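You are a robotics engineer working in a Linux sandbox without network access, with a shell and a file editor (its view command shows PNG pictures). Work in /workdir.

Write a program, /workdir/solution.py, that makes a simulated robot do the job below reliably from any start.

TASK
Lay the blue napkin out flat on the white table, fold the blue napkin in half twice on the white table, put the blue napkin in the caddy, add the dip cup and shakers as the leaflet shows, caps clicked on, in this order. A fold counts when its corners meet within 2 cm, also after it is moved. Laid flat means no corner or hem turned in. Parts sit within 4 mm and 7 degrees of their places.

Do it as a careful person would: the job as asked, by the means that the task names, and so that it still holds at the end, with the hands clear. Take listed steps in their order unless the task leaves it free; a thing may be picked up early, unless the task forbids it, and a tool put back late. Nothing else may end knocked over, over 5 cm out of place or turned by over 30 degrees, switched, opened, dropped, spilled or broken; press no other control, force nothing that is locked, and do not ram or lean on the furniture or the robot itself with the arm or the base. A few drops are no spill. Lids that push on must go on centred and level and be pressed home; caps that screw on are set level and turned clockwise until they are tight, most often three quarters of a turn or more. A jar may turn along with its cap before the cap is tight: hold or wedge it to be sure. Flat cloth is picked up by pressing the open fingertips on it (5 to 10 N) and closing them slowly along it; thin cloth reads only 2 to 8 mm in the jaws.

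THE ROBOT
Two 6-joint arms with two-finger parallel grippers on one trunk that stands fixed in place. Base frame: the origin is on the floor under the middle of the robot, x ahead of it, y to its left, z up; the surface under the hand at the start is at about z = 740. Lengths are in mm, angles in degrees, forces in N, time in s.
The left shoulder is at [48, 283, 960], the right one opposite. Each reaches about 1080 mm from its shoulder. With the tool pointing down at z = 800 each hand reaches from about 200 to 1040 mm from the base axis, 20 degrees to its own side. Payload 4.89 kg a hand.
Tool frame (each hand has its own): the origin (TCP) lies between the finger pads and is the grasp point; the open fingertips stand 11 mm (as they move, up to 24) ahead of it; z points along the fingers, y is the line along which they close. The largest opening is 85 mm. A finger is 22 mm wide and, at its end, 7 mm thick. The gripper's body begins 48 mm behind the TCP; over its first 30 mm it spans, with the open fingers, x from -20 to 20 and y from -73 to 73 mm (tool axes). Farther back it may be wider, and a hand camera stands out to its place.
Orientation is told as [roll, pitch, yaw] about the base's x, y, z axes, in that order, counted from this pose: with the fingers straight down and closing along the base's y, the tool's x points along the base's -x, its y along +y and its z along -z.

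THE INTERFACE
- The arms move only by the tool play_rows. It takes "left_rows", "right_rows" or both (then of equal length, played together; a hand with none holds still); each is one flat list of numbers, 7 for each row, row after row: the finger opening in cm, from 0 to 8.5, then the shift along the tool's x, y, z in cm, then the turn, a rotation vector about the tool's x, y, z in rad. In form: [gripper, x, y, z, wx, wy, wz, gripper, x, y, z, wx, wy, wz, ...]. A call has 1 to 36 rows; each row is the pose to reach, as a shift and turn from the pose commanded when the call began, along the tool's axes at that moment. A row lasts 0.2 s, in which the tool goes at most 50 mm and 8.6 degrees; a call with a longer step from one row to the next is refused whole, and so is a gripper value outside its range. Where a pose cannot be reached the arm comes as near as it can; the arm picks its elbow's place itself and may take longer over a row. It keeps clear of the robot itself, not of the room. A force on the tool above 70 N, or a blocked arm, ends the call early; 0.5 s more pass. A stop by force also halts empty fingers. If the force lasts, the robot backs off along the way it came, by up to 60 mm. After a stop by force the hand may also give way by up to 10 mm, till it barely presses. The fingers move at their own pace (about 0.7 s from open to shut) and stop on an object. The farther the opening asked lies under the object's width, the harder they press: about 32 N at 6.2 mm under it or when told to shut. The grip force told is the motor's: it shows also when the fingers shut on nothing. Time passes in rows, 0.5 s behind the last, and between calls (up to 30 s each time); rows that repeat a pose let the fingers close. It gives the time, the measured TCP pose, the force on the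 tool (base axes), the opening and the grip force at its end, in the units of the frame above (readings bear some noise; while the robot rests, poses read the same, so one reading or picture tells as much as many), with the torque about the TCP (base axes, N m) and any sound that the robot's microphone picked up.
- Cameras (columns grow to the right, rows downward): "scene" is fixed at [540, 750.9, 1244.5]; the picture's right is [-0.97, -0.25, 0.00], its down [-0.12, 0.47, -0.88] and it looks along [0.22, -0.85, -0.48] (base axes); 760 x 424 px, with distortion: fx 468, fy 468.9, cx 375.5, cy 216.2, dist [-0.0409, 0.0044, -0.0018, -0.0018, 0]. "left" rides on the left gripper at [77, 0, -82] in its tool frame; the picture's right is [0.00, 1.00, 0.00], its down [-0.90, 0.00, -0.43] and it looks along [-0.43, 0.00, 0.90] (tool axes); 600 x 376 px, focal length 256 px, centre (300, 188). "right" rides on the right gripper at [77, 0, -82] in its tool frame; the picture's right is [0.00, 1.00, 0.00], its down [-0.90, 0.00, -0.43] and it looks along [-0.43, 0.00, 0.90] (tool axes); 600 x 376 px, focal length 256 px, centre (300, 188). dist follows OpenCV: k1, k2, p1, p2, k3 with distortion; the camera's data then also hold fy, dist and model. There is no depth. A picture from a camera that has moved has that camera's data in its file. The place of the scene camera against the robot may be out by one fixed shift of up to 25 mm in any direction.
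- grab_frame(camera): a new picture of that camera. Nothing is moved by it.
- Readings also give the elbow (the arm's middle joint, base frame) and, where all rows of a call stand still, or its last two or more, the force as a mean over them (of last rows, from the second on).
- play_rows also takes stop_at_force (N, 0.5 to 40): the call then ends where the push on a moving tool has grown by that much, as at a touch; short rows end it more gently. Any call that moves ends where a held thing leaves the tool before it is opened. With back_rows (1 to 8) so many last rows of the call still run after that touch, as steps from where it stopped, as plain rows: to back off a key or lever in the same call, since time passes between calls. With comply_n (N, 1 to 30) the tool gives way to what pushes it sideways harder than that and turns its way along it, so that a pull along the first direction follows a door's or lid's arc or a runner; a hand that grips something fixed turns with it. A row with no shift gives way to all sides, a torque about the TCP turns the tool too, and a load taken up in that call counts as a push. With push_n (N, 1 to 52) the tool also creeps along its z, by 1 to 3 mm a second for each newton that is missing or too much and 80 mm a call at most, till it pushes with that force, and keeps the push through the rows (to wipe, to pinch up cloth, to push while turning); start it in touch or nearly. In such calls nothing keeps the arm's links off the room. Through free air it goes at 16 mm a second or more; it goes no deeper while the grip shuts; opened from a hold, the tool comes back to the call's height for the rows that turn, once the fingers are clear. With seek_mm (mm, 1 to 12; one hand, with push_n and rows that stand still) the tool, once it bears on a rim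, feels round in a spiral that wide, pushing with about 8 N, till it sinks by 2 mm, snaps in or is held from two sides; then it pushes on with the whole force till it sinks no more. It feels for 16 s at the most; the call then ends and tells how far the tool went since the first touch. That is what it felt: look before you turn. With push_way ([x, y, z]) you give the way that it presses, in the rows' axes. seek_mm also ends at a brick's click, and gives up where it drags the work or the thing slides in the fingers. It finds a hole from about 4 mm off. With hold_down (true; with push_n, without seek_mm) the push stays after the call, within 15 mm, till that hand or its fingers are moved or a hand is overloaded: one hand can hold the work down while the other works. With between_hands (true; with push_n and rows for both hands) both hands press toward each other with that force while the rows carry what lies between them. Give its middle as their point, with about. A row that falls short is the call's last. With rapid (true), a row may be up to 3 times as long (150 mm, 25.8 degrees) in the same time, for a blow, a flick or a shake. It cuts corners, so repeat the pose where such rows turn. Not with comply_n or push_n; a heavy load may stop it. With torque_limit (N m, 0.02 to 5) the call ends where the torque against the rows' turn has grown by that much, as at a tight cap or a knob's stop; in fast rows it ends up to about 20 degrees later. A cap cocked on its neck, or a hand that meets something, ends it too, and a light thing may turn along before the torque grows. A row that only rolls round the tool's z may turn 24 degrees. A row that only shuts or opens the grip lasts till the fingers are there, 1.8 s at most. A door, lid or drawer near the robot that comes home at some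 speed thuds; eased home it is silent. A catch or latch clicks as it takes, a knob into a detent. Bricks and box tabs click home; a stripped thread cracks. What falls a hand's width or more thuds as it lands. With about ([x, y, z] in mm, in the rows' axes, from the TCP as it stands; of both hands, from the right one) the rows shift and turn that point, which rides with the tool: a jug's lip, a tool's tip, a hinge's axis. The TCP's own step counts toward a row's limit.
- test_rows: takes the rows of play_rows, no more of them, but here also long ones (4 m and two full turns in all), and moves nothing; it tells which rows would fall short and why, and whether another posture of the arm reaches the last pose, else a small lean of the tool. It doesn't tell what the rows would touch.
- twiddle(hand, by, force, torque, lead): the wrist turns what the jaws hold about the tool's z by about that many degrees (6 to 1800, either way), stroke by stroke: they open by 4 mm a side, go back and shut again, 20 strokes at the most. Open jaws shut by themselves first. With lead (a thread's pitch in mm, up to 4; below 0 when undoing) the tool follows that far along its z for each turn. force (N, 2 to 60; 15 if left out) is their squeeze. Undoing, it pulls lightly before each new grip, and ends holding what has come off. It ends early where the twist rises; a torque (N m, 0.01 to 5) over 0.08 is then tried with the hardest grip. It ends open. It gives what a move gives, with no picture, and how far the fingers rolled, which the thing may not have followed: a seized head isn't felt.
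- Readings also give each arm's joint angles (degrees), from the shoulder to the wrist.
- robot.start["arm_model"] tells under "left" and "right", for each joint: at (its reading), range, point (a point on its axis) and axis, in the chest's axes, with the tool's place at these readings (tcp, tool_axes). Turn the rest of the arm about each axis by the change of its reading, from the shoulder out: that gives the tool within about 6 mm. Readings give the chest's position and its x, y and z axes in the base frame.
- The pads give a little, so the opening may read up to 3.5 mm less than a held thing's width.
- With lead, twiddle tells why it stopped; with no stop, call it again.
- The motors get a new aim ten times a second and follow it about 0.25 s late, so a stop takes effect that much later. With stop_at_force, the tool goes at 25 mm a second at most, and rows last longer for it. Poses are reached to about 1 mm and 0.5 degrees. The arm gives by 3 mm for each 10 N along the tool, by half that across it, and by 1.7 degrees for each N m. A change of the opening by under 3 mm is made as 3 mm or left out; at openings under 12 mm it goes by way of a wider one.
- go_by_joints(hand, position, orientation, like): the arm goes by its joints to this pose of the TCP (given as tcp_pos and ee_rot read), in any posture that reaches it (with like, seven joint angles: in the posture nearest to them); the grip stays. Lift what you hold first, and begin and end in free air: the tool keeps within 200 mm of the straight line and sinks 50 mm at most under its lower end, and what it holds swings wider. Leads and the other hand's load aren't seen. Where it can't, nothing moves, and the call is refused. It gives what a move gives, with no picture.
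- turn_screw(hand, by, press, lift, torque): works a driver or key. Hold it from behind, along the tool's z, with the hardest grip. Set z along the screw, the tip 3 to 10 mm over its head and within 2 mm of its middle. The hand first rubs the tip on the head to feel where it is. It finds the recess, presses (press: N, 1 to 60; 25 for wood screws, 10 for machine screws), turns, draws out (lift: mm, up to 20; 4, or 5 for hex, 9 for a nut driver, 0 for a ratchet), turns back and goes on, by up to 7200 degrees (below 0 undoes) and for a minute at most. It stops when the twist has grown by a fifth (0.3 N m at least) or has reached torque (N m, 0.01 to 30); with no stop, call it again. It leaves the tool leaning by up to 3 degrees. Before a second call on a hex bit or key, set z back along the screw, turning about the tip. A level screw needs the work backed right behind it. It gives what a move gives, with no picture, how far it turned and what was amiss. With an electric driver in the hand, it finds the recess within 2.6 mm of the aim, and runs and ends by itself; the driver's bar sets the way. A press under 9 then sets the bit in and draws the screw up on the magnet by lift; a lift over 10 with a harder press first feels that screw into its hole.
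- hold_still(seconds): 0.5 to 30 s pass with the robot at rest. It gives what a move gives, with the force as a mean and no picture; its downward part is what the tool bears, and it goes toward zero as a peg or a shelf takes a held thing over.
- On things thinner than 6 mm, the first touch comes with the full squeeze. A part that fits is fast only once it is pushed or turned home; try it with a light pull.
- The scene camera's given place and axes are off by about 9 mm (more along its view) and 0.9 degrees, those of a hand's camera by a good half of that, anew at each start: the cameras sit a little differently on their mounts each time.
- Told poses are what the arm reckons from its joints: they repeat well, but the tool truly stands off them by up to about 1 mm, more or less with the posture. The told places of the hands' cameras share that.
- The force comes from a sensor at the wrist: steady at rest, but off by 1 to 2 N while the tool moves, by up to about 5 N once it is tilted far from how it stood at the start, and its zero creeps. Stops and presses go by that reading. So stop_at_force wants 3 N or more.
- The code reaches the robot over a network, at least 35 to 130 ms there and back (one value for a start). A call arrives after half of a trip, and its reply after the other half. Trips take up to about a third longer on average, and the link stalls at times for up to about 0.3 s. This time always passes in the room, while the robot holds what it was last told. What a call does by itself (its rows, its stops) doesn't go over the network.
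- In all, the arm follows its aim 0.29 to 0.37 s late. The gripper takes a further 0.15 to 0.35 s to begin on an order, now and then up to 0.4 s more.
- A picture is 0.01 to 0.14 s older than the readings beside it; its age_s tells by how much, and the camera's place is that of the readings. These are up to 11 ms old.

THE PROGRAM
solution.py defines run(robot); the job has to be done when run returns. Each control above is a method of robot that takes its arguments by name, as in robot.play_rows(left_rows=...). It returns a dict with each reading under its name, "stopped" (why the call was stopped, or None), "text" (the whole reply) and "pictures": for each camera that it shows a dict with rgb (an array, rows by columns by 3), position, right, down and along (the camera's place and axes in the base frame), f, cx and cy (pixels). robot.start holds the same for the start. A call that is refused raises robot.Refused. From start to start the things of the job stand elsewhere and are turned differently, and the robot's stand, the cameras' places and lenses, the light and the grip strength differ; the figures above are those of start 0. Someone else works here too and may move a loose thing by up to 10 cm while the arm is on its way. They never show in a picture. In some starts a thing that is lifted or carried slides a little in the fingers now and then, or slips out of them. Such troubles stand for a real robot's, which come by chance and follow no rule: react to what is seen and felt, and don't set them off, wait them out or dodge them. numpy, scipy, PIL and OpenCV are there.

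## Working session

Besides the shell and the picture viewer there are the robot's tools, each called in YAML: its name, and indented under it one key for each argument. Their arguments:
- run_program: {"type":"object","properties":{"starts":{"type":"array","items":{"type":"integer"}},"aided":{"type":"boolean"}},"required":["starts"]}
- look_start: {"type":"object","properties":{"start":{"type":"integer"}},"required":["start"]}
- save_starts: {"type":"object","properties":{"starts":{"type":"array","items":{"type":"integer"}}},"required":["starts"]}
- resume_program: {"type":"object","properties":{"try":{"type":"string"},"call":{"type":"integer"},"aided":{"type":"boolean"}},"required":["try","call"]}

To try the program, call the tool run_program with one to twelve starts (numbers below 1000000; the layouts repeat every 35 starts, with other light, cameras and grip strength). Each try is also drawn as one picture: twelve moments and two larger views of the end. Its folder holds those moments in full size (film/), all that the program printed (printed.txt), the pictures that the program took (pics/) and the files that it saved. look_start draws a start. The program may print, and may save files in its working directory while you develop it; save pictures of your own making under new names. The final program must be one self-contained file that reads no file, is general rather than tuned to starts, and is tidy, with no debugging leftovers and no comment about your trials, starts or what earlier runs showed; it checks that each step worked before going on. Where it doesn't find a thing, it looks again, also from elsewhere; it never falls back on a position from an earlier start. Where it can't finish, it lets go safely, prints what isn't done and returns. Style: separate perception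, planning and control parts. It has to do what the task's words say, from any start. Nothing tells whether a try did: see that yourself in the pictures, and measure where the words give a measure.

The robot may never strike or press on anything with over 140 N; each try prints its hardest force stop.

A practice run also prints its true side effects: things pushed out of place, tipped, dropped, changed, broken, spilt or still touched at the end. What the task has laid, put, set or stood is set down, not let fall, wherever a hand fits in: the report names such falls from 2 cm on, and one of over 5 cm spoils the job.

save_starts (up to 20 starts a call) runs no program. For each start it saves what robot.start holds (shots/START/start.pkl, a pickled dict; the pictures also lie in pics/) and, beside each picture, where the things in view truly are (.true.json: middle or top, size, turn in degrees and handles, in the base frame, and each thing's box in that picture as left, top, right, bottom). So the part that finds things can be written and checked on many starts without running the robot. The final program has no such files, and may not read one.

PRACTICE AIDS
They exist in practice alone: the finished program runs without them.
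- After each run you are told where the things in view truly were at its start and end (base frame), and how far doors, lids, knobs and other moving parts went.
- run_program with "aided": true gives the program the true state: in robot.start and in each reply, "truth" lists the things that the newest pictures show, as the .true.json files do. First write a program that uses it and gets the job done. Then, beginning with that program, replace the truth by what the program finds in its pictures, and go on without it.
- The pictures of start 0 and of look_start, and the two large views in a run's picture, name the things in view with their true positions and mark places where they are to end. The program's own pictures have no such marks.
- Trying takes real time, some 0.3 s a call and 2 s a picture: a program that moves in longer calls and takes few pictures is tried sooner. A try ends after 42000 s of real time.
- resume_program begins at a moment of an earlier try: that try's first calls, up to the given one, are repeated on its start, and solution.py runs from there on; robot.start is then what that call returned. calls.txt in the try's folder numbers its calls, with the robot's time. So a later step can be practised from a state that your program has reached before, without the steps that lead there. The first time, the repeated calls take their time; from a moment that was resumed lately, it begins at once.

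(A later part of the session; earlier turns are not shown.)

run_program:
  starts: [100,101,102,104,108,112,115,116,117,118,120,121]
  aided: true

```text
start 100: the program ran to its end; ended at 840 s after 398 calls; force stops 0; side effects: none; picture: runs/033_start100/film.png
truly, at the start (base frame, mm): blue napkin middle [856.0, 215.0, 757.0], its own corners [[769.0, 270.0, 741.0], [764.0, 172.0, 749.0], [953.0, 227.0, 741.0], [931.0, 311.0, 741.0]], 23% lying open; white table top [820.0, -55.0, 740.0], turned 0.0 degrees; caddy top [657.0, -365.0, 745.0], turned -90.0 degrees; salt shaker middle [676.0, 42.0, 775.0], turned -88.0 degrees; pepper shaker middle [656.0, 410.0, 775.0], turned -115.0 degrees; dip cup middle [564.0, 221.0, 762.0], turned 8.0 degrees; shaker cap middle [714.0, 309.0, 748.0], turned 143.0 degrees; shaker cap middle [612.0, 140.0, 748.0], turned 12.0 degrees; caddy middle [689.0, -365.0, 754.0], turned -90.0 degrees; caddy leaflet middle [975.0, -102.0, 873.0], turned -82.0 degrees
truly, at the end (base frame, mm): blue napkin middle [643.0, -365.0, 748.0], its own corners [[569.0, -453.0, 746.0], [556.0, -434.0, 753.0], [556.0, -440.0, 753.0], [567.0, -440.0, 746.0]], 27% lying open; white table top [820.0, -55.0, 740.0], turned 0.0 degrees; caddy top [657.0, -365.0, 745.0], turned -90.0 degrees; salt shaker middle [898.0, 366.0, 775.0], turned -82.0 degrees; pepper shaker middle [656.0, 410.0, 775.0], turned -115.0 degrees; dip cup middle [561.0, 317.0, 762.0], turned 6.0 degrees; shaker cap middle [714.0, 309.0, 748.0], turned 143.0 degrees; shaker cap middle [801.0, 353.0, 748.0], turned 12.0 degrees; caddy middle [689.0, -365.0, 754.0], turned -90.0 degrees
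trying again: the salt shaker is no longer where it was seen
trying again: the right hand pinched no cloth
trying again: the right hand pinched no cloth
trying again: the right hand pinched no cloth
trying again: the right hand pinched no cloth
trying again: the right hand pinched no cloth
trying again: the right hand pinched no cloth
trying again: the right hand pinched no cloth
trying again: the right hand pinched no cloth
trying again: the right hand pinched no cloth
trying again: the right hand pinched no cloth
trying again: the right hand pinched no cloth
trying again: the right hand pinched no cloth

start 101: the program ran to its end; ended at 759 s after 342 calls; force stops 0; side effects: none; picture: runs/033_start101/film.png
truly, at the start (base frame, mm): blue napkin middle [849.0, 117.0, 756.0], its own corners [[755.0, 172.0, 741.0], [761.0, 80.0, 756.0], [922.0, 51.0, 741.0], [872.0, 218.0, 741.0]], 26% lying open; white table top [820.0, -155.0, 740.0], turned 0.0 degrees; caddy top [657.0, -465.0, 745.0], turned -90.0 degrees; salt shaker middle [695.0, 255.0, 775.0], turned -107.0 degrees; pepper shaker middle [687.0, 183.0, 775.0], turned 160.0 degrees; dip cup middle [695.0, -22.0, 762.0], turned -18.0 degrees; shaker cap middle [574.0, 228.0, 748.0], turned 27.0 degrees; shaker cap middle [640.0, 91.0, 748.0], turned -9.0 degrees; caddy middle [689.0, -465.0, 754.0], turned -90.0 degrees
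truly, at the end (base frame, mm): blue napkin middle [623.0, -116.0, 745.0], its own corners [[576.0, -232.0, 741.0], [587.0, -232.0, 741.0], [522.0, -176.0, 753.0], [486.0, -80.0, 742.0]], 34% lying open; white table top [820.0, -155.0, 740.0], turned 0.0 degrees; caddy top [657.0, -465.0, 745.0], turned -90.0 degrees; salt shaker middle [695.0, 255.0, 775.0], turned -107.0 degrees; pepper shaker middle [687.0, 183.0, 775.0], turned 160.0 degrees; dip cup middle [801.0, 253.0, 762.0], turned -19.0 degrees; shaker cap middle [574.0, 228.0, 748.0], turned 27.0 degrees; shaker cap middle [609.0, 325.0, 748.0], turned -10.0 degrees; caddy middle [689.0, -465.0, 754.0], turned -90.0 degrees
trying again: the shaker cap is not in the fingers
trying again: the left hand pinched no cloth
trying again: the left hand pinched no cloth
trying again: the left hand pinched no cloth
trying again: the left hand pinched no cloth
trying again: the left hand pinched no cloth
trying again: the left hand pinched no cloth
trying again: the left hand pinched no cloth
trying again: the left hand pinched no cloth
trying again: the left hand pinched no cloth
trying again: the left hand pinched no cloth
trying again: the left hand pinched no cloth
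trying again: the left hand pinched no cloth

start 102: the program ran to its end; ended at 785 s after 338 calls; force stops 0; side effects: none; picture: runs/033_start102/film.png
truly, at the start (base frame, mm): blue napkin middle [845.0, 236.0, 759.0], its own corners [[761.0, 290.0, 741.0], [733.0, 201.0, 750.0], [912.0, 183.0, 741.0], [893.0, 331.0, 741.0]], 24% lying open; white table top [820.0, -55.0, 740.0], turned 0.0 degrees; caddy top [657.0, -365.0, 745.0], turned -90.0 degrees; salt shaker middle [575.0, 215.0, 775.0], turned -52.0 degrees; pepper shaker middle [559.0, 335.0, 775.0], turned -168.0 degrees; dip cup middle [604.0, 139.0, 762.0], turned 154.0 degrees; shaker cap middle [692.0, 187.0, 748.0], turned -78.0 degrees; shaker cap middle [638.0, 431.0, 748.0], turned -155.0 degrees; caddy middle [689.0, -365.0, 754.0], turned -90.0 degrees; caddy leaflet middle [963.0, -95.0, 873.0], turned -86.0 degrees
truly, at the end (base frame, mm): blue napkin middle [629.0, 9.0, 745.0], its own corners [[544.0, -72.0, 746.0], [513.0, 18.0, 757.0], [515.0, 51.0, 741.0], [549.0, -76.0, 741.0]], 30% lying open; white table top [820.0, -55.0, 740.0], turned 0.0 degrees; caddy top [657.0, -365.0, 745.0], turned -90.0 degrees; salt shaker middle [659.0, 316.0, 775.0], turned -52.0 degrees; pepper shaker middle [559.0, 335.0, 775.0], turned -168.0 degrees; dip cup middle [838.0, 378.0, 762.0], turned 162.0 degrees; shaker cap middle [742.0, 378.0, 748.0], turned -78.0 degrees; shaker cap middle [638.0, 431.0, 748.0], turned -155.0 degrees; caddy middle [689.0, -365.0, 754.0], turned -90.0 degrees
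trying again: the dip cup is not in the fingers
trying again: the left hand pinched no cloth
trying again: the left hand pinched no cloth
trying again: the left hand pinched no cloth
trying again: the left hand pinched no cloth
trying again: the left hand pinched no cloth
trying again: the left hand pinched no cloth
trying again: the left hand pinched no cloth
trying again: the left hand pinched no cloth
trying again: the left hand pinched no cloth
trying again: the left hand pinched no cloth
trying again: the left hand pinched no cloth
trying again: the left hand pinched no cloth

start 104: the program ran to its end; ended at 1139 s after 517 calls; force stops 0; side effects: none; picture: runs/033_start104/film.png
truly, at the start (base frame, mm): blue napkin middle [846.0, 382.0, 759.0], its own corners [[720.0, 398.0, 741.0], [763.0, 318.0, 766.0], [948.0, 364.0, 741.0], [846.0, 492.0, 741.0]], 29% lying open; white table top [820.0, 45.0, 740.0], turned 0.0 degrees; caddy top [657.0, -265.0, 745.0], turned -90.0 degrees; salt shaker middle [564.0, 271.0, 775.0], turned -88.0 degrees; pepper shaker middle [557.0, 454.0, 775.0], turned -64.0 degrees; dip cup middle [651.0, 345.0, 762.0], turned -50.0 degrees; shaker cap middle [693.0, 542.0, 748.0], turned 9.0 degrees; shaker cap middle [747.0, 413.0, 748.0], turned -114.0 degrees; caddy middle [689.0, -265.0, 754.0], turned -90.0 degrees; caddy leaflet middle [983.0, -90.0, 873.0], turned -80.0 degrees
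truly, at the end (base frame, mm): blue napkin middle [619.0, 47.0, 745.0], its own corners [[538.0, 128.0, 752.0], [552.0, 140.0, 742.0], [501.0, 39.0, 740.0], [517.0, 40.0, 761.0]], 30% lying open; white table top [820.0, 45.0, 740.0], turned 0.0 degrees; caddy top [657.0, -265.0, 745.0], turned -90.0 degrees; salt shaker middle [597.0, 549.0, 775.0], turned -88.0 degrees; pepper shaker middle [557.0, 454.0, 775.0], turned -64.0 degrees; dip cup middle [656.0, 417.0, 762.0], turned -50.0 degrees; shaker cap middle [693.0, 542.0, 748.0], turned 9.0 degrees; shaker cap middle [733.0, 431.0, 748.0], turned -133.0 degrees; caddy middle [689.0, -265.0, 754.0], turned -90.0 degrees
trying again: the left hand pinched no cloth
trying again: the left hand pinched no cloth
trying again: the left hand pinched no cloth
trying again: the left hand pinched no cloth
trying again: the left hand pinched no cloth
trying again: the left hand pinched no cloth
trying again: the left hand pinched no cloth
trying again: the left hand pinched no cloth
trying again: the left hand pinched no cloth
trying again: the left hand pinched no cloth
trying again: the left hand pinched no cloth
trying again: the left hand pinched no cloth
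trying again: the left hand pinched no cloth

start 108: the program ran to its end; ended at 1578 s after 666 calls; force stops 0; side effects: none; picture: runs/033_start108/film.png
truly, at the start (base frame, mm): blue napkin middle [796.0, 136.0, 757.0], its own corners [[706.0, 178.0, 741.0], [705.0, 79.0, 752.0], [851.0, 62.0, 741.0], [832.0, 231.0, 741.0]], 25% lying open; white table top [820.0, -105.0, 740.0], turned 0.0 degrees; caddy top [657.0, -415.0, 745.0], turned -90.0 degrees; salt shaker middle [846.0, 278.0, 775.0], turned 5.0 degrees; pepper shaker middle [553.0, 413.0, 775.0], turned 178.0 degrees; dip cup middle [670.0, 398.0, 762.0], turned -56.0 degrees; shaker cap middle [578.0, 220.0, 748.0], turned -108.0 degrees; shaker cap middle [607.0, 93.0, 748.0], turned 56.0 degrees
truly, at the end (base frame, mm): blue napkin middle [634.0, -64.0, 744.0], its own corners [[562.0, -155.0, 745.0], [520.0, -87.0, 752.0], [517.0, -88.0, 741.0], [570.0, -152.0, 743.0]], 29% lying open; white table top [820.0, -105.0, 740.0], turned 0.0 degrees; caddy top [657.0, -415.0, 745.0], turned -90.0 degrees; salt shaker middle [846.0, 278.0, 775.0], turned 5.0 degrees; pepper shaker middle [553.0, 413.0, 775.0], turned 178.0 degrees; dip cup middle [670.0, 398.0, 762.0], turned -56.0 degrees; shaker cap middle [577.0, 268.0, 748.0], turned -108.0 degrees; shaker cap middle [672.0, 268.0, 748.0], turned 56.0 degrees; caddy middle [689.0, -415.0, 754.0], turned -90.0 degrees
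trying again: the right hand pinched no cloth
trying again: the left hand pinched no cloth
trying again: the left hand pinched no cloth
trying again: the left hand pinched no cloth
trying again: the left hand pinched no cloth
trying again: the left hand pinched no cloth
trying again: the left hand pinched no cloth
trying again: the left hand pinched no cloth
trying again: the left hand pinched no cloth
trying again: the left hand pinched no cloth

start 112: the program ran to its end; ended at 1542 s after 649 calls; force stops 0; side effects: none; picture: runs/033_start112/film.png
truly, at the start (base frame, mm): blue napkin middle [855.0, 162.0, 758.0], its own corners [[762.0, 220.0, 741.0], [758.0, 122.0, 744.0], [927.0, 119.0, 744.0], [933.0, 250.0, 741.0]], 22% lying open; white table top [820.0, -105.0, 740.0], turned 0.0 degrees; caddy top [657.0, -415.0, 745.0], turned -90.0 degrees; salt shaker middle [744.0, 384.0, 775.0], turned -15.0 degrees; pepper shaker middle [643.0, 82.0, 775.0], turned -155.0 degrees; dip cup middle [581.0, 405.0, 762.0], turned -1.0 degrees; shaker cap middle [618.0, -35.0, 748.0], turned -106.0 degrees; shaker cap middle [759.0, 447.0, 748.0], turned 0.0 degrees; caddy middle [689.0, -415.0, 754.0], turned -90.0 degrees
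truly, at the end (base frame, mm): blue napkin middle [618.0, -76.0, 745.0], its own corners [[569.0, -182.0, 746.0], [570.0, -171.0, 748.0], [513.0, -126.0, 745.0], [508.0, -107.0, 752.0]], 30% lying open; white table top [820.0, -105.0, 740.0], turned 0.0 degrees; caddy top [657.0, -415.0, 745.0], turned -90.0 degrees; salt shaker middle [744.0, 384.0, 775.0], turned -15.0 degrees; pepper shaker middle [621.0, 268.0, 775.0], turned -154.0 degrees; dip cup middle [581.0, 405.0, 762.0], turned -1.0 degrees; shaker cap middle [717.0, 279.0, 748.0], turned -105.0 degrees; shaker cap middle [759.0, 447.0, 748.0], turned 0.0 degrees; caddy middle [689.0, -415.0, 754.0], turned -90.0 degrees
trying again: the pepper shaker is no longer where it was seen
trying again: the right hand pinched no cloth
trying again: the right hand pinched no cloth
trying again: the left hand pinched no cloth
trying again: the left hand pinched no cloth
trying again: the left hand pinched no cloth

start 115: the program ran to its end; ended at 651 s after 303 calls; force stops 0; side effects: none; picture: runs/033_start115/film.png
truly, at the start (base frame, mm): blue napkin middle [797.0, 195.0, 756.0], its own corners [[691.0, 247.0, 741.0], [696.0, 144.0, 741.0], [863.0, 151.0, 741.0], [845.0, 300.0, 741.0]], 23% lying open; white table top [820.0, -55.0, 740.0], turned 0.0 degrees; caddy top [657.0, -365.0, 745.0], turned -90.0 degrees; salt shaker middle [709.0, 419.0, 775.0], turned -170.0 degrees; pepper shaker middle [616.0, 208.0, 775.0], turned -40.0 degrees; dip cup middle [658.0, 280.0, 762.0], turned -16.0 degrees; shaker cap middle [629.0, 452.0, 748.0], turned 171.0 degrees; shaker cap middle [557.0, 324.0, 748.0], turned 167.0 degrees; caddy middle [689.0, -365.0, 754.0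], turned -90.0 degrees
truly, at the end (base frame, mm): blue napkin middle [653.0, -372.0, 748.0], its own corners [[576.0, -465.0, 746.0], [577.0, -465.0, 746.0], [593.0, -464.0, 750.0], [574.0, -426.0, 746.0]], 27% lying open; white table top [820.0, -55.0, 740.0], turned 0.0 degrees; caddy top [657.0, -365.0, 745.0], turned -90.0 degrees; salt shaker middle [709.0, 419.0, 775.0], turned -170.0 degrees; pepper shaker middle [751.0, 329.0, 775.0], turned -40.0 degrees; dip cup middle [656.0, 316.0, 762.0], turned -16.0 degrees; shaker cap middle [629.0, 452.0, 748.0], turned 171.0 degrees; shaker cap middle [557.0, 324.0, 748.0], turned 167.0 degrees; caddy middle [689.0, -365.0, 754.0], turned -90.0 degrees
trying again: the right hand pinched no cloth
trying again: the right hand pinched no cloth
trying again: the right hand pinched no cloth
trying again: the right hand pinched no cloth
trying again: the right hand pinched no cloth
trying again: the right hand pinched no cloth
trying again: the right hand pinched no cloth
trying again: the right hand pinched no cloth
trying again: the right hand pinched no cloth
trying again: the right hand pinched no cloth
trying again: the right hand pinched no cloth
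trying again: the right hand pinched no cloth

start 116: the program ran to its end; ended at 922 s after 381 calls; force stops 0; side effects: none; picture: runs/033_start116/film.png
truly, at the start (base frame, mm): blue napkin middle [859.0, 220.0, 756.0], its own corners [[752.0, 279.0, 741.0], [776.0, 166.0, 741.0], [929.0, 152.0, 741.0], [915.0, 324.0, 742.0]], 25% lying open; white table top [820.0, -55.0, 740.0], turned 0.0 degrees; caddy top [657.0, -365.0, 745.0], turned -90.0 degrees; salt shaker middle [714.0, 103.0, 775.0], turned 162.0 degrees; pepper shaker middle [724.0, 339.0, 775.0], turned -174.0 degrees; dip cup middle [580.0, 348.0, 762.0], turned -99.0 degrees; shaker cap middle [634.0, 436.0, 748.0], turned 76.0 degrees; shaker cap middle [664.0, 228.0, 748.0], turned 31.0 degrees; caddy middle [689.0, -365.0, 754.0], turned -90.0 degrees
truly, at the end (base frame, mm): blue napkin middle [628.0, -24.0, 744.0], its own corners [[551.0, -104.0, 741.0], [563.0, -114.0, 751.0], [557.0, -103.0, 744.0], [553.0, -100.0, 741.0]], 26% lying open; white table top [820.0, -55.0, 740.0], turned 0.0 degrees; caddy top [657.0, -365.0, 745.0], turned -90.0 degrees; salt shaker middle [756.0, 437.0, 775.0], turned 158.0 degrees; pepper shaker middle [724.0, 339.0, 775.0], turned -174.0 degrees; dip cup middle [580.0, 348.0, 762.0], turned -99.0 degrees; shaker cap middle [634.0, 436.0, 748.0], turned 76.0 degrees; shaker cap middle [823.0, 353.0, 748.0], turned 32.0 degrees; caddy middle [689.0, -365.0, 754.0], turned -90.0 degrees
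trying again: stopped in row 1 (left hand): the held thing left the tool; the commanded pose is now the measured one
trying again: stopped in row 1 (left hand): the held thing left the tool; the commanded pose is now the measured one
trying again: stopped in row 1 (left hand): the held thing left the tool; the commanded pose is now the measured one
trying again: the left hand pinched no cloth
trying again: the left hand pinched no cloth
trying again: the left hand pinched no cloth
trying again: the left hand pinched no cloth
trying again: the left hand pinched no cloth
trying again: the left hand pinched no cloth
trying again: the left hand pinched no cloth
trying again: the left hand pinched no cloth
trying again: the left hand pinched no cloth
trying again: the left hand pinched no cloth
trying again: the left hand pinched no cloth
trying again: the left hand pinched no cloth

start 117: the program ran to its end; ended at 912 s after 414 calls; force stops 0; side effects: none; picture: runs/033_start117/film.png
truly, at the start (base frame, mm): blue napkin middle [830.0, 210.0, 758.0], its own corners [[736.0, 257.0, 741.0], [730.0, 156.0, 755.0], [926.0, 158.0, 741.0], [888.0, 310.0, 741.0]], 26% lying open; white table top [820.0, -55.0, 740.0], turned 0.0 degrees; caddy top [657.0, -365.0, 745.0], turned -90.0 degrees; salt shaker middle [794.0, 356.0, 775.0], turned 93.0 degrees; pepper shaker middle [671.0, 239.0, 775.0], turned -53.0 degrees; dip cup middle [621.0, 85.0, 762.0], turned -42.0 degrees; shaker cap middle [596.0, 250.0, 748.0], turned -22.0 degrees; shaker cap middle [568.0, 457.0, 748.0], turned 17.0 degrees; caddy middle [689.0, -365.0, 754.0], turned -90.0 degrees
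truly, at the end (base frame, mm): blue napkin middle [650.0, -365.0, 748.0], its own corners [[577.0, -460.0, 756.0], [576.0, -428.0, 760.0], [575.0, -435.0, 746.0], [586.0, -438.0, 756.0]], 28% lying open; white table top [820.0, -55.0, 740.0], turned 0.0 degrees; caddy top [657.0, -365.0, 745.0], turned -90.0 degrees; salt shaker middle [794.0, 356.0, 775.0], turned 93.0 degrees; pepper shaker middle [697.0, 342.0, 775.0], turned -72.0 degrees; dip cup middle [670.0, 450.0, 762.0], turned -42.0 degrees; shaker cap middle [598.0, 318.0, 748.0], turned -21.0 degrees; shaker cap middle [568.0, 457.0, 748.0], turned 17.0 degrees; caddy middle [689.0, -365.0, 754.0], turned -90.0 degrees
trying again: the right hand pinched no cloth
trying again: the right hand pinched no cloth
trying again: the right hand pinched no cloth
trying again: the right hand pinched no cloth
trying again: the right hand pinched no cloth
trying again: the right hand pinched no cloth
trying again: the right hand pinched no cloth
trying again: the right hand pinched no cloth
trying again: the right hand pinched no cloth
trying again: the right hand pinched no cloth
trying again: the right hand pinched no cloth
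trying again: the right hand pinched no cloth
trying again: the right hand pinched no cloth

start 118: the program ran to its end; ended at 771 s after 341 calls; force stops 0; side effects: none; picture: runs/033_start118/film.png
truly, at the start (base frame, mm): blue napkin middle [885.0, 180.0, 757.0], its own corners [[794.0, 221.0, 741.0], [781.0, 131.0, 741.0], [1001.0, 177.0, 741.0], [981.0, 273.0, 741.0]], 24% lying open; white table top [820.0, -105.0, 740.0], turned 0.0 degrees; caddy top [657.0, -415.0, 745.0], turned -90.0 degrees; salt shaker middle [721.0, 399.0, 775.0], turned -64.0 degrees; pepper shaker middle [915.0, 354.0, 775.0], turned -24.0 degrees; dip cup middle [777.0, 311.0, 762.0], turned -147.0 degrees; shaker cap middle [558.0, 268.0, 748.0], turned 41.0 degrees; shaker cap middle [604.0, 119.0, 748.0], turned -138.0 degrees; caddy middle [689.0, -415.0, 754.0], turned -90.0 degrees; caddy leaflet middle [1005.0, -179.0, 873.0], turned -94.0 degrees
truly, at the end (base frame, mm): blue napkin middle [654.0, -415.0, 748.0], its own corners [[574.0, -498.0, 749.0], [574.0, -492.0, 747.0], [571.0, -490.0, 747.0], [569.0, -490.0, 749.0]], 26% lying open; white table top [820.0, -105.0, 740.0], turned 0.0 degrees; caddy top [657.0, -415.0, 745.0], turned -90.0 degrees; salt shaker middle [721.0, 399.0, 775.0], turned -64.0 degrees; pepper shaker middle [915.0, 354.0, 775.0], turned -24.0 degrees; dip cup middle [777.0, 311.0, 762.0], turned -147.0 degrees; shaker cap middle [558.0, 268.0, 748.0], turned 41.0 degrees; shaker cap middle [656.0, 268.0, 748.0], turned -138.0 degrees; caddy middle [689.0, -415.0, 754.0], turned -90.0 degrees
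trying again: the right hand pinched no cloth
trying again: the right hand pinched no cloth
trying again: the right hand pinched no cloth
trying again: the right hand pinched no cloth
trying again: the right hand pinched no cloth
trying again: the right hand pinched no cloth
trying again: the right hand pinched no cloth
trying again: the right hand pinched no cloth
trying again: the right hand pinched no cloth
trying again: the right hand pinched no cloth
trying again: the right hand pinched no cloth
trying again: the right hand pinched no cloth

start 120: the program ran to its end; ended at 2263 s after 998 calls; force stops 0; side effects: taster napkin on the floor; picture: runs/033_start120/film.png
truly, at the start (base frame, mm): blue napkin middle [830.0, 260.0, 758.0], its own corners [[736.0, 307.0, 741.0], [730.0, 206.0, 755.0], [926.0, 208.0, 741.0], [888.0, 360.0, 741.0]], 26% lying open; white table top [820.0, -5.0, 740.0], turned 0.0 degrees; caddy top [657.0, -315.0, 745.0], turned -90.0 degrees; salt shaker middle [729.0, 132.0, 775.0], turned 12.0 degrees; pepper shaker middle [610.0, 223.0, 775.0], turned -84.0 degrees; dip cup middle [633.0, 431.0, 762.0], turned 11.0 degrees; shaker cap middle [911.0, 399.0, 748.0], turned -161.0 degrees; shaker cap middle [640.0, 321.0, 748.0], turned -174.0 degrees; caddy middle [689.0, -315.0, 754.0], turned -90.0 degrees; caddy leaflet middle [1039.0, -66.0, 873.0], turned -89.0 degrees
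truly, at the end (base frame, mm): blue napkin middle [554.0, -394.0, 10.0], its own corners [[646.0, -220.0, 1.0], [616.0, -353.0, 16.0], [411.0, -459.0, 11.0], [441.0, -400.0, 1.0]], 32% lying open; white table top [820.0, -5.0, 740.0], turned 0.0 degrees; caddy top [657.0, -315.0, 745.0], turned -90.0 degrees; salt shaker middle [827.0, 439.0, 775.0], turned 11.0 degrees; pepper shaker middle [729.0, 404.0, 775.0], turned -84.0 degrees; dip cup middle [633.0, 431.0, 762.0], turned 11.0 degrees; shaker cap middle [911.0, 399.0, 748.0], turned -161.0 degrees; shaker cap middle [549.0, 368.0, 748.0], turned -175.0 degrees; caddy middle [689.0, -315.0, 754.0], turned -90.0 degrees
trying again: stopped in row 1 (left hand): the held thing left the tool; the commanded pose is now the measured one
trying again: the left hand pinched no cloth
trying again: stopped in row 9 (right hand): the held thing left the tool; the commanded pose is now the measured one
trying again: the right hand pinched no cloth
trying again: the right hand pinched no cloth
trying again: the right hand pinched no cloth
trying again: the right hand pinched no cloth
trying again: the right hand pinched no cloth

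start 121: the program ran to its end; ended at 710 s after 310 calls; force stops 0; side effects: none; picture: runs/033_start121/film.png
truly, at the start (base frame, mm): blue napkin middle [798.0, 276.0, 760.0], its own corners [[702.0, 318.0, 741.0], [736.0, 210.0, 742.0], [832.0, 316.0, 781.0], [831.0, 375.0, 741.0]], 21% lying open; white table top [820.0, -5.0, 740.0], turned 0.0 degrees; caddy top [657.0, -315.0, 745.0], turned -90.0 degrees; salt shaker middle [629.0, 223.0, 775.0], turned -9.0 degrees; pepper shaker middle [655.0, 430.0, 775.0], turned -70.0 degrees; dip cup middle [880.0, 410.0, 762.0], turned 117.0 degrees; shaker cap middle [656.0, 329.0, 748.0], turned 29.0 degrees; shaker cap middle [727.0, 389.0, 748.0], turned 155.0 degrees; caddy middle [689.0, -315.0, 754.0], turned -90.0 degrees; caddy leaflet middle [955.0, -138.0, 873.0], turned -91.0 degrees
truly, at the end (base frame, mm): blue napkin middle [628.0, 22.0, 744.0], its own corners [[591.0, 131.0, 741.0], [622.0, 141.0, 741.0], [531.0, 86.0, 741.0], [523.0, 70.0, 747.0]], 32% lying open; white table top [820.0, -5.0, 740.0], turned 0.0 degrees; caddy top [657.0, -315.0, 745.0], turned -90.0 degrees; salt shaker middle [563.0, 464.0, 775.0], turned -9.0 degrees; pepper shaker middle [655.0, 430.0, 775.0], turned -70.0 degrees; dip cup middle [880.0, 410.0, 762.0], turned 117.0 degrees; shaker cap middle [574.0, 366.0, 748.0], turned 29.0 degrees; shaker cap middle [727.0, 389.0, 748.0], turned 155.0 degrees; caddy middle [689.0, -315.0, 754.0], turned -90.0 degrees
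trying again: the left hand pinched no cloth
trying again: the left hand pinched no cloth
trying again: the left hand pinched no cloth
trying again: the left hand pinched no cloth
trying again: the left hand pinched no cloth
trying again: the left hand pinched no cloth
trying again: the left hand pinched no cloth
trying again: the left hand pinched no cloth
trying again: the left hand pinched no cloth
trying again: the left hand pinched no cloth
trying again: the left hand pinched no cloth
trying again: the left hand pinched no cloth
```

```bash
cd /workdir && wc -l src/* && cat src/a_head.py && cat src/e_job.py
```

```text
  149 src/a_head.py
  448 src/b_perception.py
  350 src/c_planning.py
  559 src/d_control.py
  180 src/e_job.py
 1686 total
"""Lay the napkin flat, fold it twice, put it in the caddy, add the cup and the capped shakers.

Lengths are in mm and angles in degrees, in the robot's base frame.
The parts of this file: geometry, perception, planning, control, the job.
"""
import itertools
from collections import Counter
from dataclasses import dataclass, replace

import cv2
import numpy as np
from scipy.ndimage import map_coordinates, maximum_filter1d, uniform_filter1d
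from scipy.optimize import least_squares
from scipy.spatial.transform import Rotation

HANDS = ("left", "right")
SIDE = {"left": 1, "right": -1}
OTHER = {"left": "right", "right": "left"}
TABLE_Z = 740.0
OPEN = 85.0

NAPKIN_SIDE = 333.0
STRIPE_PITCH = 35.0

CADDY_HALF = np.array([140.0, 108.0])
CADDY_TOP = TABLE_Z + 27
TRAY_MIDDLE = (-32.0, 0.0)
TRAY_HALF = 102.0
TRAY_FLOOR = TABLE_Z + 5
WELL_FLOOR = TABLE_Z + 8

CUP, SALT, PEPPER, CAP = "dip cup", "salt shaker", "pepper shaker", "shaker cap"
KINDS = (CUP, SALT, PEPPER, CAP, CAP)
HEIGHT = {CUP: 44.0, SALT: 70.0, PEPPER: 70.0, CAP: 16.0}
PART_RADIUS = 20.0
CAP_FOOT = WELL_FLOOR + 60

# The leaflet's order and places, in the caddy's frame (x towards the wells).
WELLS = {CUP: (108.0, 0.0), SALT: (108.0, 74.0), PEPPER: (108.0, -74.0)}


class Setback(Exception):
    """A step did not work; it can be tried again after a new look."""


class GiveUp(Exception):
    """The job cannot be finished."""


# --------------------------------------------------------------------------------------
# Geometry
# --------------------------------------------------------------------------------------

def vec(*numbers):
    return np.array(numbers, float)


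def norm(v):
    return np.linalg.norm(v, axis=-1)


def unit(v):
    return v / np.maximum(norm(v), 1e-9)[..., None]


def left_of(v):
    return np.stack([-v[..., 1], v[..., 0]], -1)


def heading(degrees):
    angle = np.radians(degrees)
    return np.stack([np.cos(angle), np.sin(angle)], -1)


def bearing(v):
    """The direction of v, from -90 to 270."""
    return 90 + np.degrees(np.arctan2(-v[0], v[1]))


def at_height(xy, z):
    xy = np.asarray(xy, float)
    return np.concatenate([xy, np.broadcast_to(z, xy.shape[:-1])[..., None]], -1)


def turn(rotation_vector):
    return Rotation.from_rotvec(np.radians(rotation_vector)).as_matrix()


FINGERS_DOWN = np.diag([-1.0, 1.0, -1.0])


@dataclass(frozen=True)
class Pose:
    """A hand's pose: turned by yaw about the vertical, then tilted about a level axis."""

    xy: np.ndarray
    z: float
    yaw: float = 0.0
    opening: float = OPEN
    tilt: np.ndarray = (0.0, 0.0)

    @classmethod
    def from_numbers(cls, n):
        return cls(n[:2], n[2], n[3], n[4], n[5:])

    def numbers(self):
        return vec(*self.xy, self.z, self.yaw, self.opening, *self.tilt)

    def position(self):
        return vec(*self.xy, self.z)

    def axes(self):
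        return turn([*self.tilt, 0]) @ turn([0, 0, self.yaw]) @ FINGERS_DOWN

    def but(self, **changes):
        return replace(self, **changes)

    def raised(self, by):
        return self.but(z=self.z + by)


@dataclass
class Caddy:
    middle: np.ndarray
    angle: float

    def to_base(self, local):
        local, ahead = np.asarray(local, float), heading(self.angle)
        return self.middle + local[..., :1] * ahead + local[..., 1:] * left_of(ahead)

    def to_local(self, xy):
        ahead = heading(self.angle)
        return (xy - self.middle) @ np.stack([ahead, left_of(ahead)], 1)

    def distance(self, xy):
        return norm(np.maximum(abs(self.to_local(xy)) - CADDY_HALF, 0))


@dataclass(eq=False)
class Part:
    kind: str
    xy: np.ndarray
    foot: float = TABLE_Z

    @property
    def top(self):
        return self.foot + HEIGHT[self.kind]


# --------------------------------------------------------------------------------------
# The job
# --------------------------------------------------------------------------------------

ROUNDS = 16


class Job:
    def __init__(self, robot):
        self.arms = Arms(robot)
        self.scene = Scene(self.arms)
        self.cloth = ClothHandling(self.arms, self.scene)
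        self.parts = PartHandling(self.arms, self.scene)
        self.hem_lays = 0
        self.to_do = ["the napkin folded in the caddy"] + [f"the {kind} seated" for kind in WELLS]
        self.to_do += [f"the cap on the {kind}" for kind in (SALT, PEPPER)]

    def persist(self, step, handling, tries):
        """Repeat a step until it reports success, putting things down after each setback."""
        for _ in range(tries):
            try:
                if step():
                    return
            except Setback as setback:
                print(f"trying again: {setback}")
                self.make_safe(handling)
        raise GiveUp(f"{tries} tries were not enough for {self.to_do[0]}")

    @staticmethod
    def make_safe(handling):
        for _ in range(3):
            try:
                return handling.recover()
            except Setback as setback:
                print(f"while letting go: {setback}")

    def clear_work_area(self):
        """Stand aside the parts that the napkin would sweep. True once a look finds none."""
        scene = self.scene
        scene.see_napkin()
        all_found = scene.see_parts(everywhere=False)
        moved = False
        while True:
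            in_the_way = [part for part in scene.parts if scene.table.is_in_the_way(part)]
            free = [part for part in in_the_way if plan_grip_yaw(scene, part) is not None]
            if not free:
                break
            part = max(free, key=lambda p: p.xy[1])
            if not can_pick("left", part.xy):
                self.parts.shift("right", part, plan_relay)
            self.parts.shift("left", part, plan_parking)
            moved = True
        covering = scene.napkin.middle[1] > scene.table.work_y + 100
        if covering and (in_the_way or not all_found) and not moved:
            self.persist(self.uncover_parts, self.cloth, 4)
            return False
        return not moved

    def uncover_parts(self):
        self.scene.see_napkin()
        self.cloth.bring_to_middle()
        return True

    def smooth_hems(self):
        """Stroke out the hems of an open napkin where they curl. True if it then lies flat."""
        scene, strokes = self.scene, Counter()
        for rounds_left in range(12, -1, -1):
            if not scene.napkin.is_open():
                return False
            marks = scene.napkin.hem_marks()
            wipes = plan_smoothing(scene, marks, strokes)
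            if not (wipes and rounds_left):
                return max(mark.short for mark in marks) < 10 and scene.napkin.cover > 0.965
            self.cloth.wipe(wipes)
            scene.see_napkin()

    def lay_flat(self):
        """One round of spreading. True if the napkin lies flat and ready for folding."""
        scene = self.scene
        if scene.see_napkin().ahead[0] > 0.95 and self.smooth_hems():
            pinches, _ = plan_first_fold(scene)
            if all(can_pinch(scene, hand, pinch.pose) for hand, pinch in pinches.items()):
                return True
        for pinches in plan_hem_pinches(scene)[:6] if self.hem_lays < 4 else ():
            if self.arms.can_reach({hand: pinch.pose for hand, pinch in pinches.items()}):
                self.hem_lays += 1
                self.cloth.lay_by_hem(pinches)
                return False
        self.hem_lays = 0
        self.cloth.shake_out()
        return False

    def fold_and_stow(self):
        scene, cloth, half = self.scene, self.cloth, NAPKIN_SIDE / 2
        self.persist(self.lay_flat, cloth, ROUNDS)
        crease_side = cloth.fold_first()
        if not scene.see_napkin().fills_rectangle(NAPKIN_SIDE, half, 14):
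            raise Setback("the first fold's corners do not meet")
        cloth.fold_second(crease_side)
        if not scene.see_napkin(TABLE_Z + 6).fills_rectangle(half, half, 16):
            raise Setback("the second fold's corners do not meet")
        self.arms.rest("left")
        scene.see_caddy()
        cloth.lay_in_tray(crease_side)
        scene.napkin = None
        napkin = find_napkin([scene.look("right", viewing_pose(scene.caddy.to_base(TRAY_MIDDLE), 330, 5))],
                             scene.napkin_area(scene.caddy.middle[1]), TRAY_FLOOR + 6)
        if not napkin or abs(scene.caddy.to_local(napkin.outline) - TRAY_MIDDLE).max() > TRAY_HALF + 2:
            raise Setback("the napkin is not inside the tray")
        if not napkin.fills_rectangle(half, half, 18):
            raise Setback("the folds have come apart")
        return True

    def loose_part(self, kind):
        """A part of this kind that stands on the table with room to grip it."""
        scene = self.scene
        for look_again in (False, True):
            if look_again:
                scene.see_parts()
            loose = [part for part in scene.parts if part.kind == kind and part not in scene.seated]
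            if loose:
                part = min(loose, key=lambda p: (plan_grip_yaw(scene, p) is None, p.xy[1]))
                return part
        raise Setback(f"the {kind} was not found")

    def place(self, kind, well, rim, seat):
        """Set a part of this kind on its seat in or over the well, and see that it sits there."""
        scene = self.scene
        part = self.loose_part(kind)
        try:
            self.parts.bring_near(part)
            scene.see_caddy()
            self.parts.insert(part, scene.caddy.to_base(well), rim, seat)
            scene.see_caddy()
            part.xy = self.parts.see_at(kind, scene.caddy.to_base(well), seat)
            if part.xy is None:
                raise Setback(f"the {kind} is not seen in its place")
        except Setback:
            scene.parts = [p for p in scene.parts if p.kind != kind or p in scene.seated]
            raise
        scene.seated.append(part)
        return True

    def click_on(self, well, snaps_before):
        """Press the cap over this well home, unless it has snapped already."""
        if self.arms.snaps_heard == snaps_before:
            self.scene.see_caddy()
            cap = self.parts.see_at(CAP, self.scene.caddy.to_base(well), CAP_FOOT)
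            if cap is None:
                raise Setback("the cap is not seen on its shaker")
            self.parts.press_cap(cap)
        return self.arms.snaps_heard > snaps_before

    def finish(self, step, handling, tries):
        self.persist(step, handling, tries)
        print("done:", self.to_do.pop(0))

    def carry_out(self):
        self.arms.rest()
        self.scene.calibrate()
        self.persist(self.clear_work_area, self.parts, 8)
        self.finish(self.fold_and_stow, self.cloth, 5)
        self.scene.see_parts()
        for kind, well in WELLS.items():
            self.finish(lambda: self.place(kind, well, CADDY_TOP, WELL_FLOOR), self.parts, 5)
        for kind in (SALT, PEPPER):
            snaps, neck = self.arms.snaps_heard, WELL_FLOOR + HEIGHT[kind]
            self.persist(lambda: self.place(CAP, WELLS[kind], neck, CAP_FOOT), self.parts, 5)
            self.finish(lambda: self.click_on(WELLS[kind], snaps), self.parts, 3)
        self.arms.rest()


def run(robot):
    job = Job(robot)
    try:
        job.carry_out()
    except (GiveUp, Setback) as reason:
        job.make_safe(job.parts)
        job.make_safe(job.cloth)
        print(f"stopped: {reason}. Not done: {', '.join(job.to_do) or 'withdrawing the hands'}")
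```

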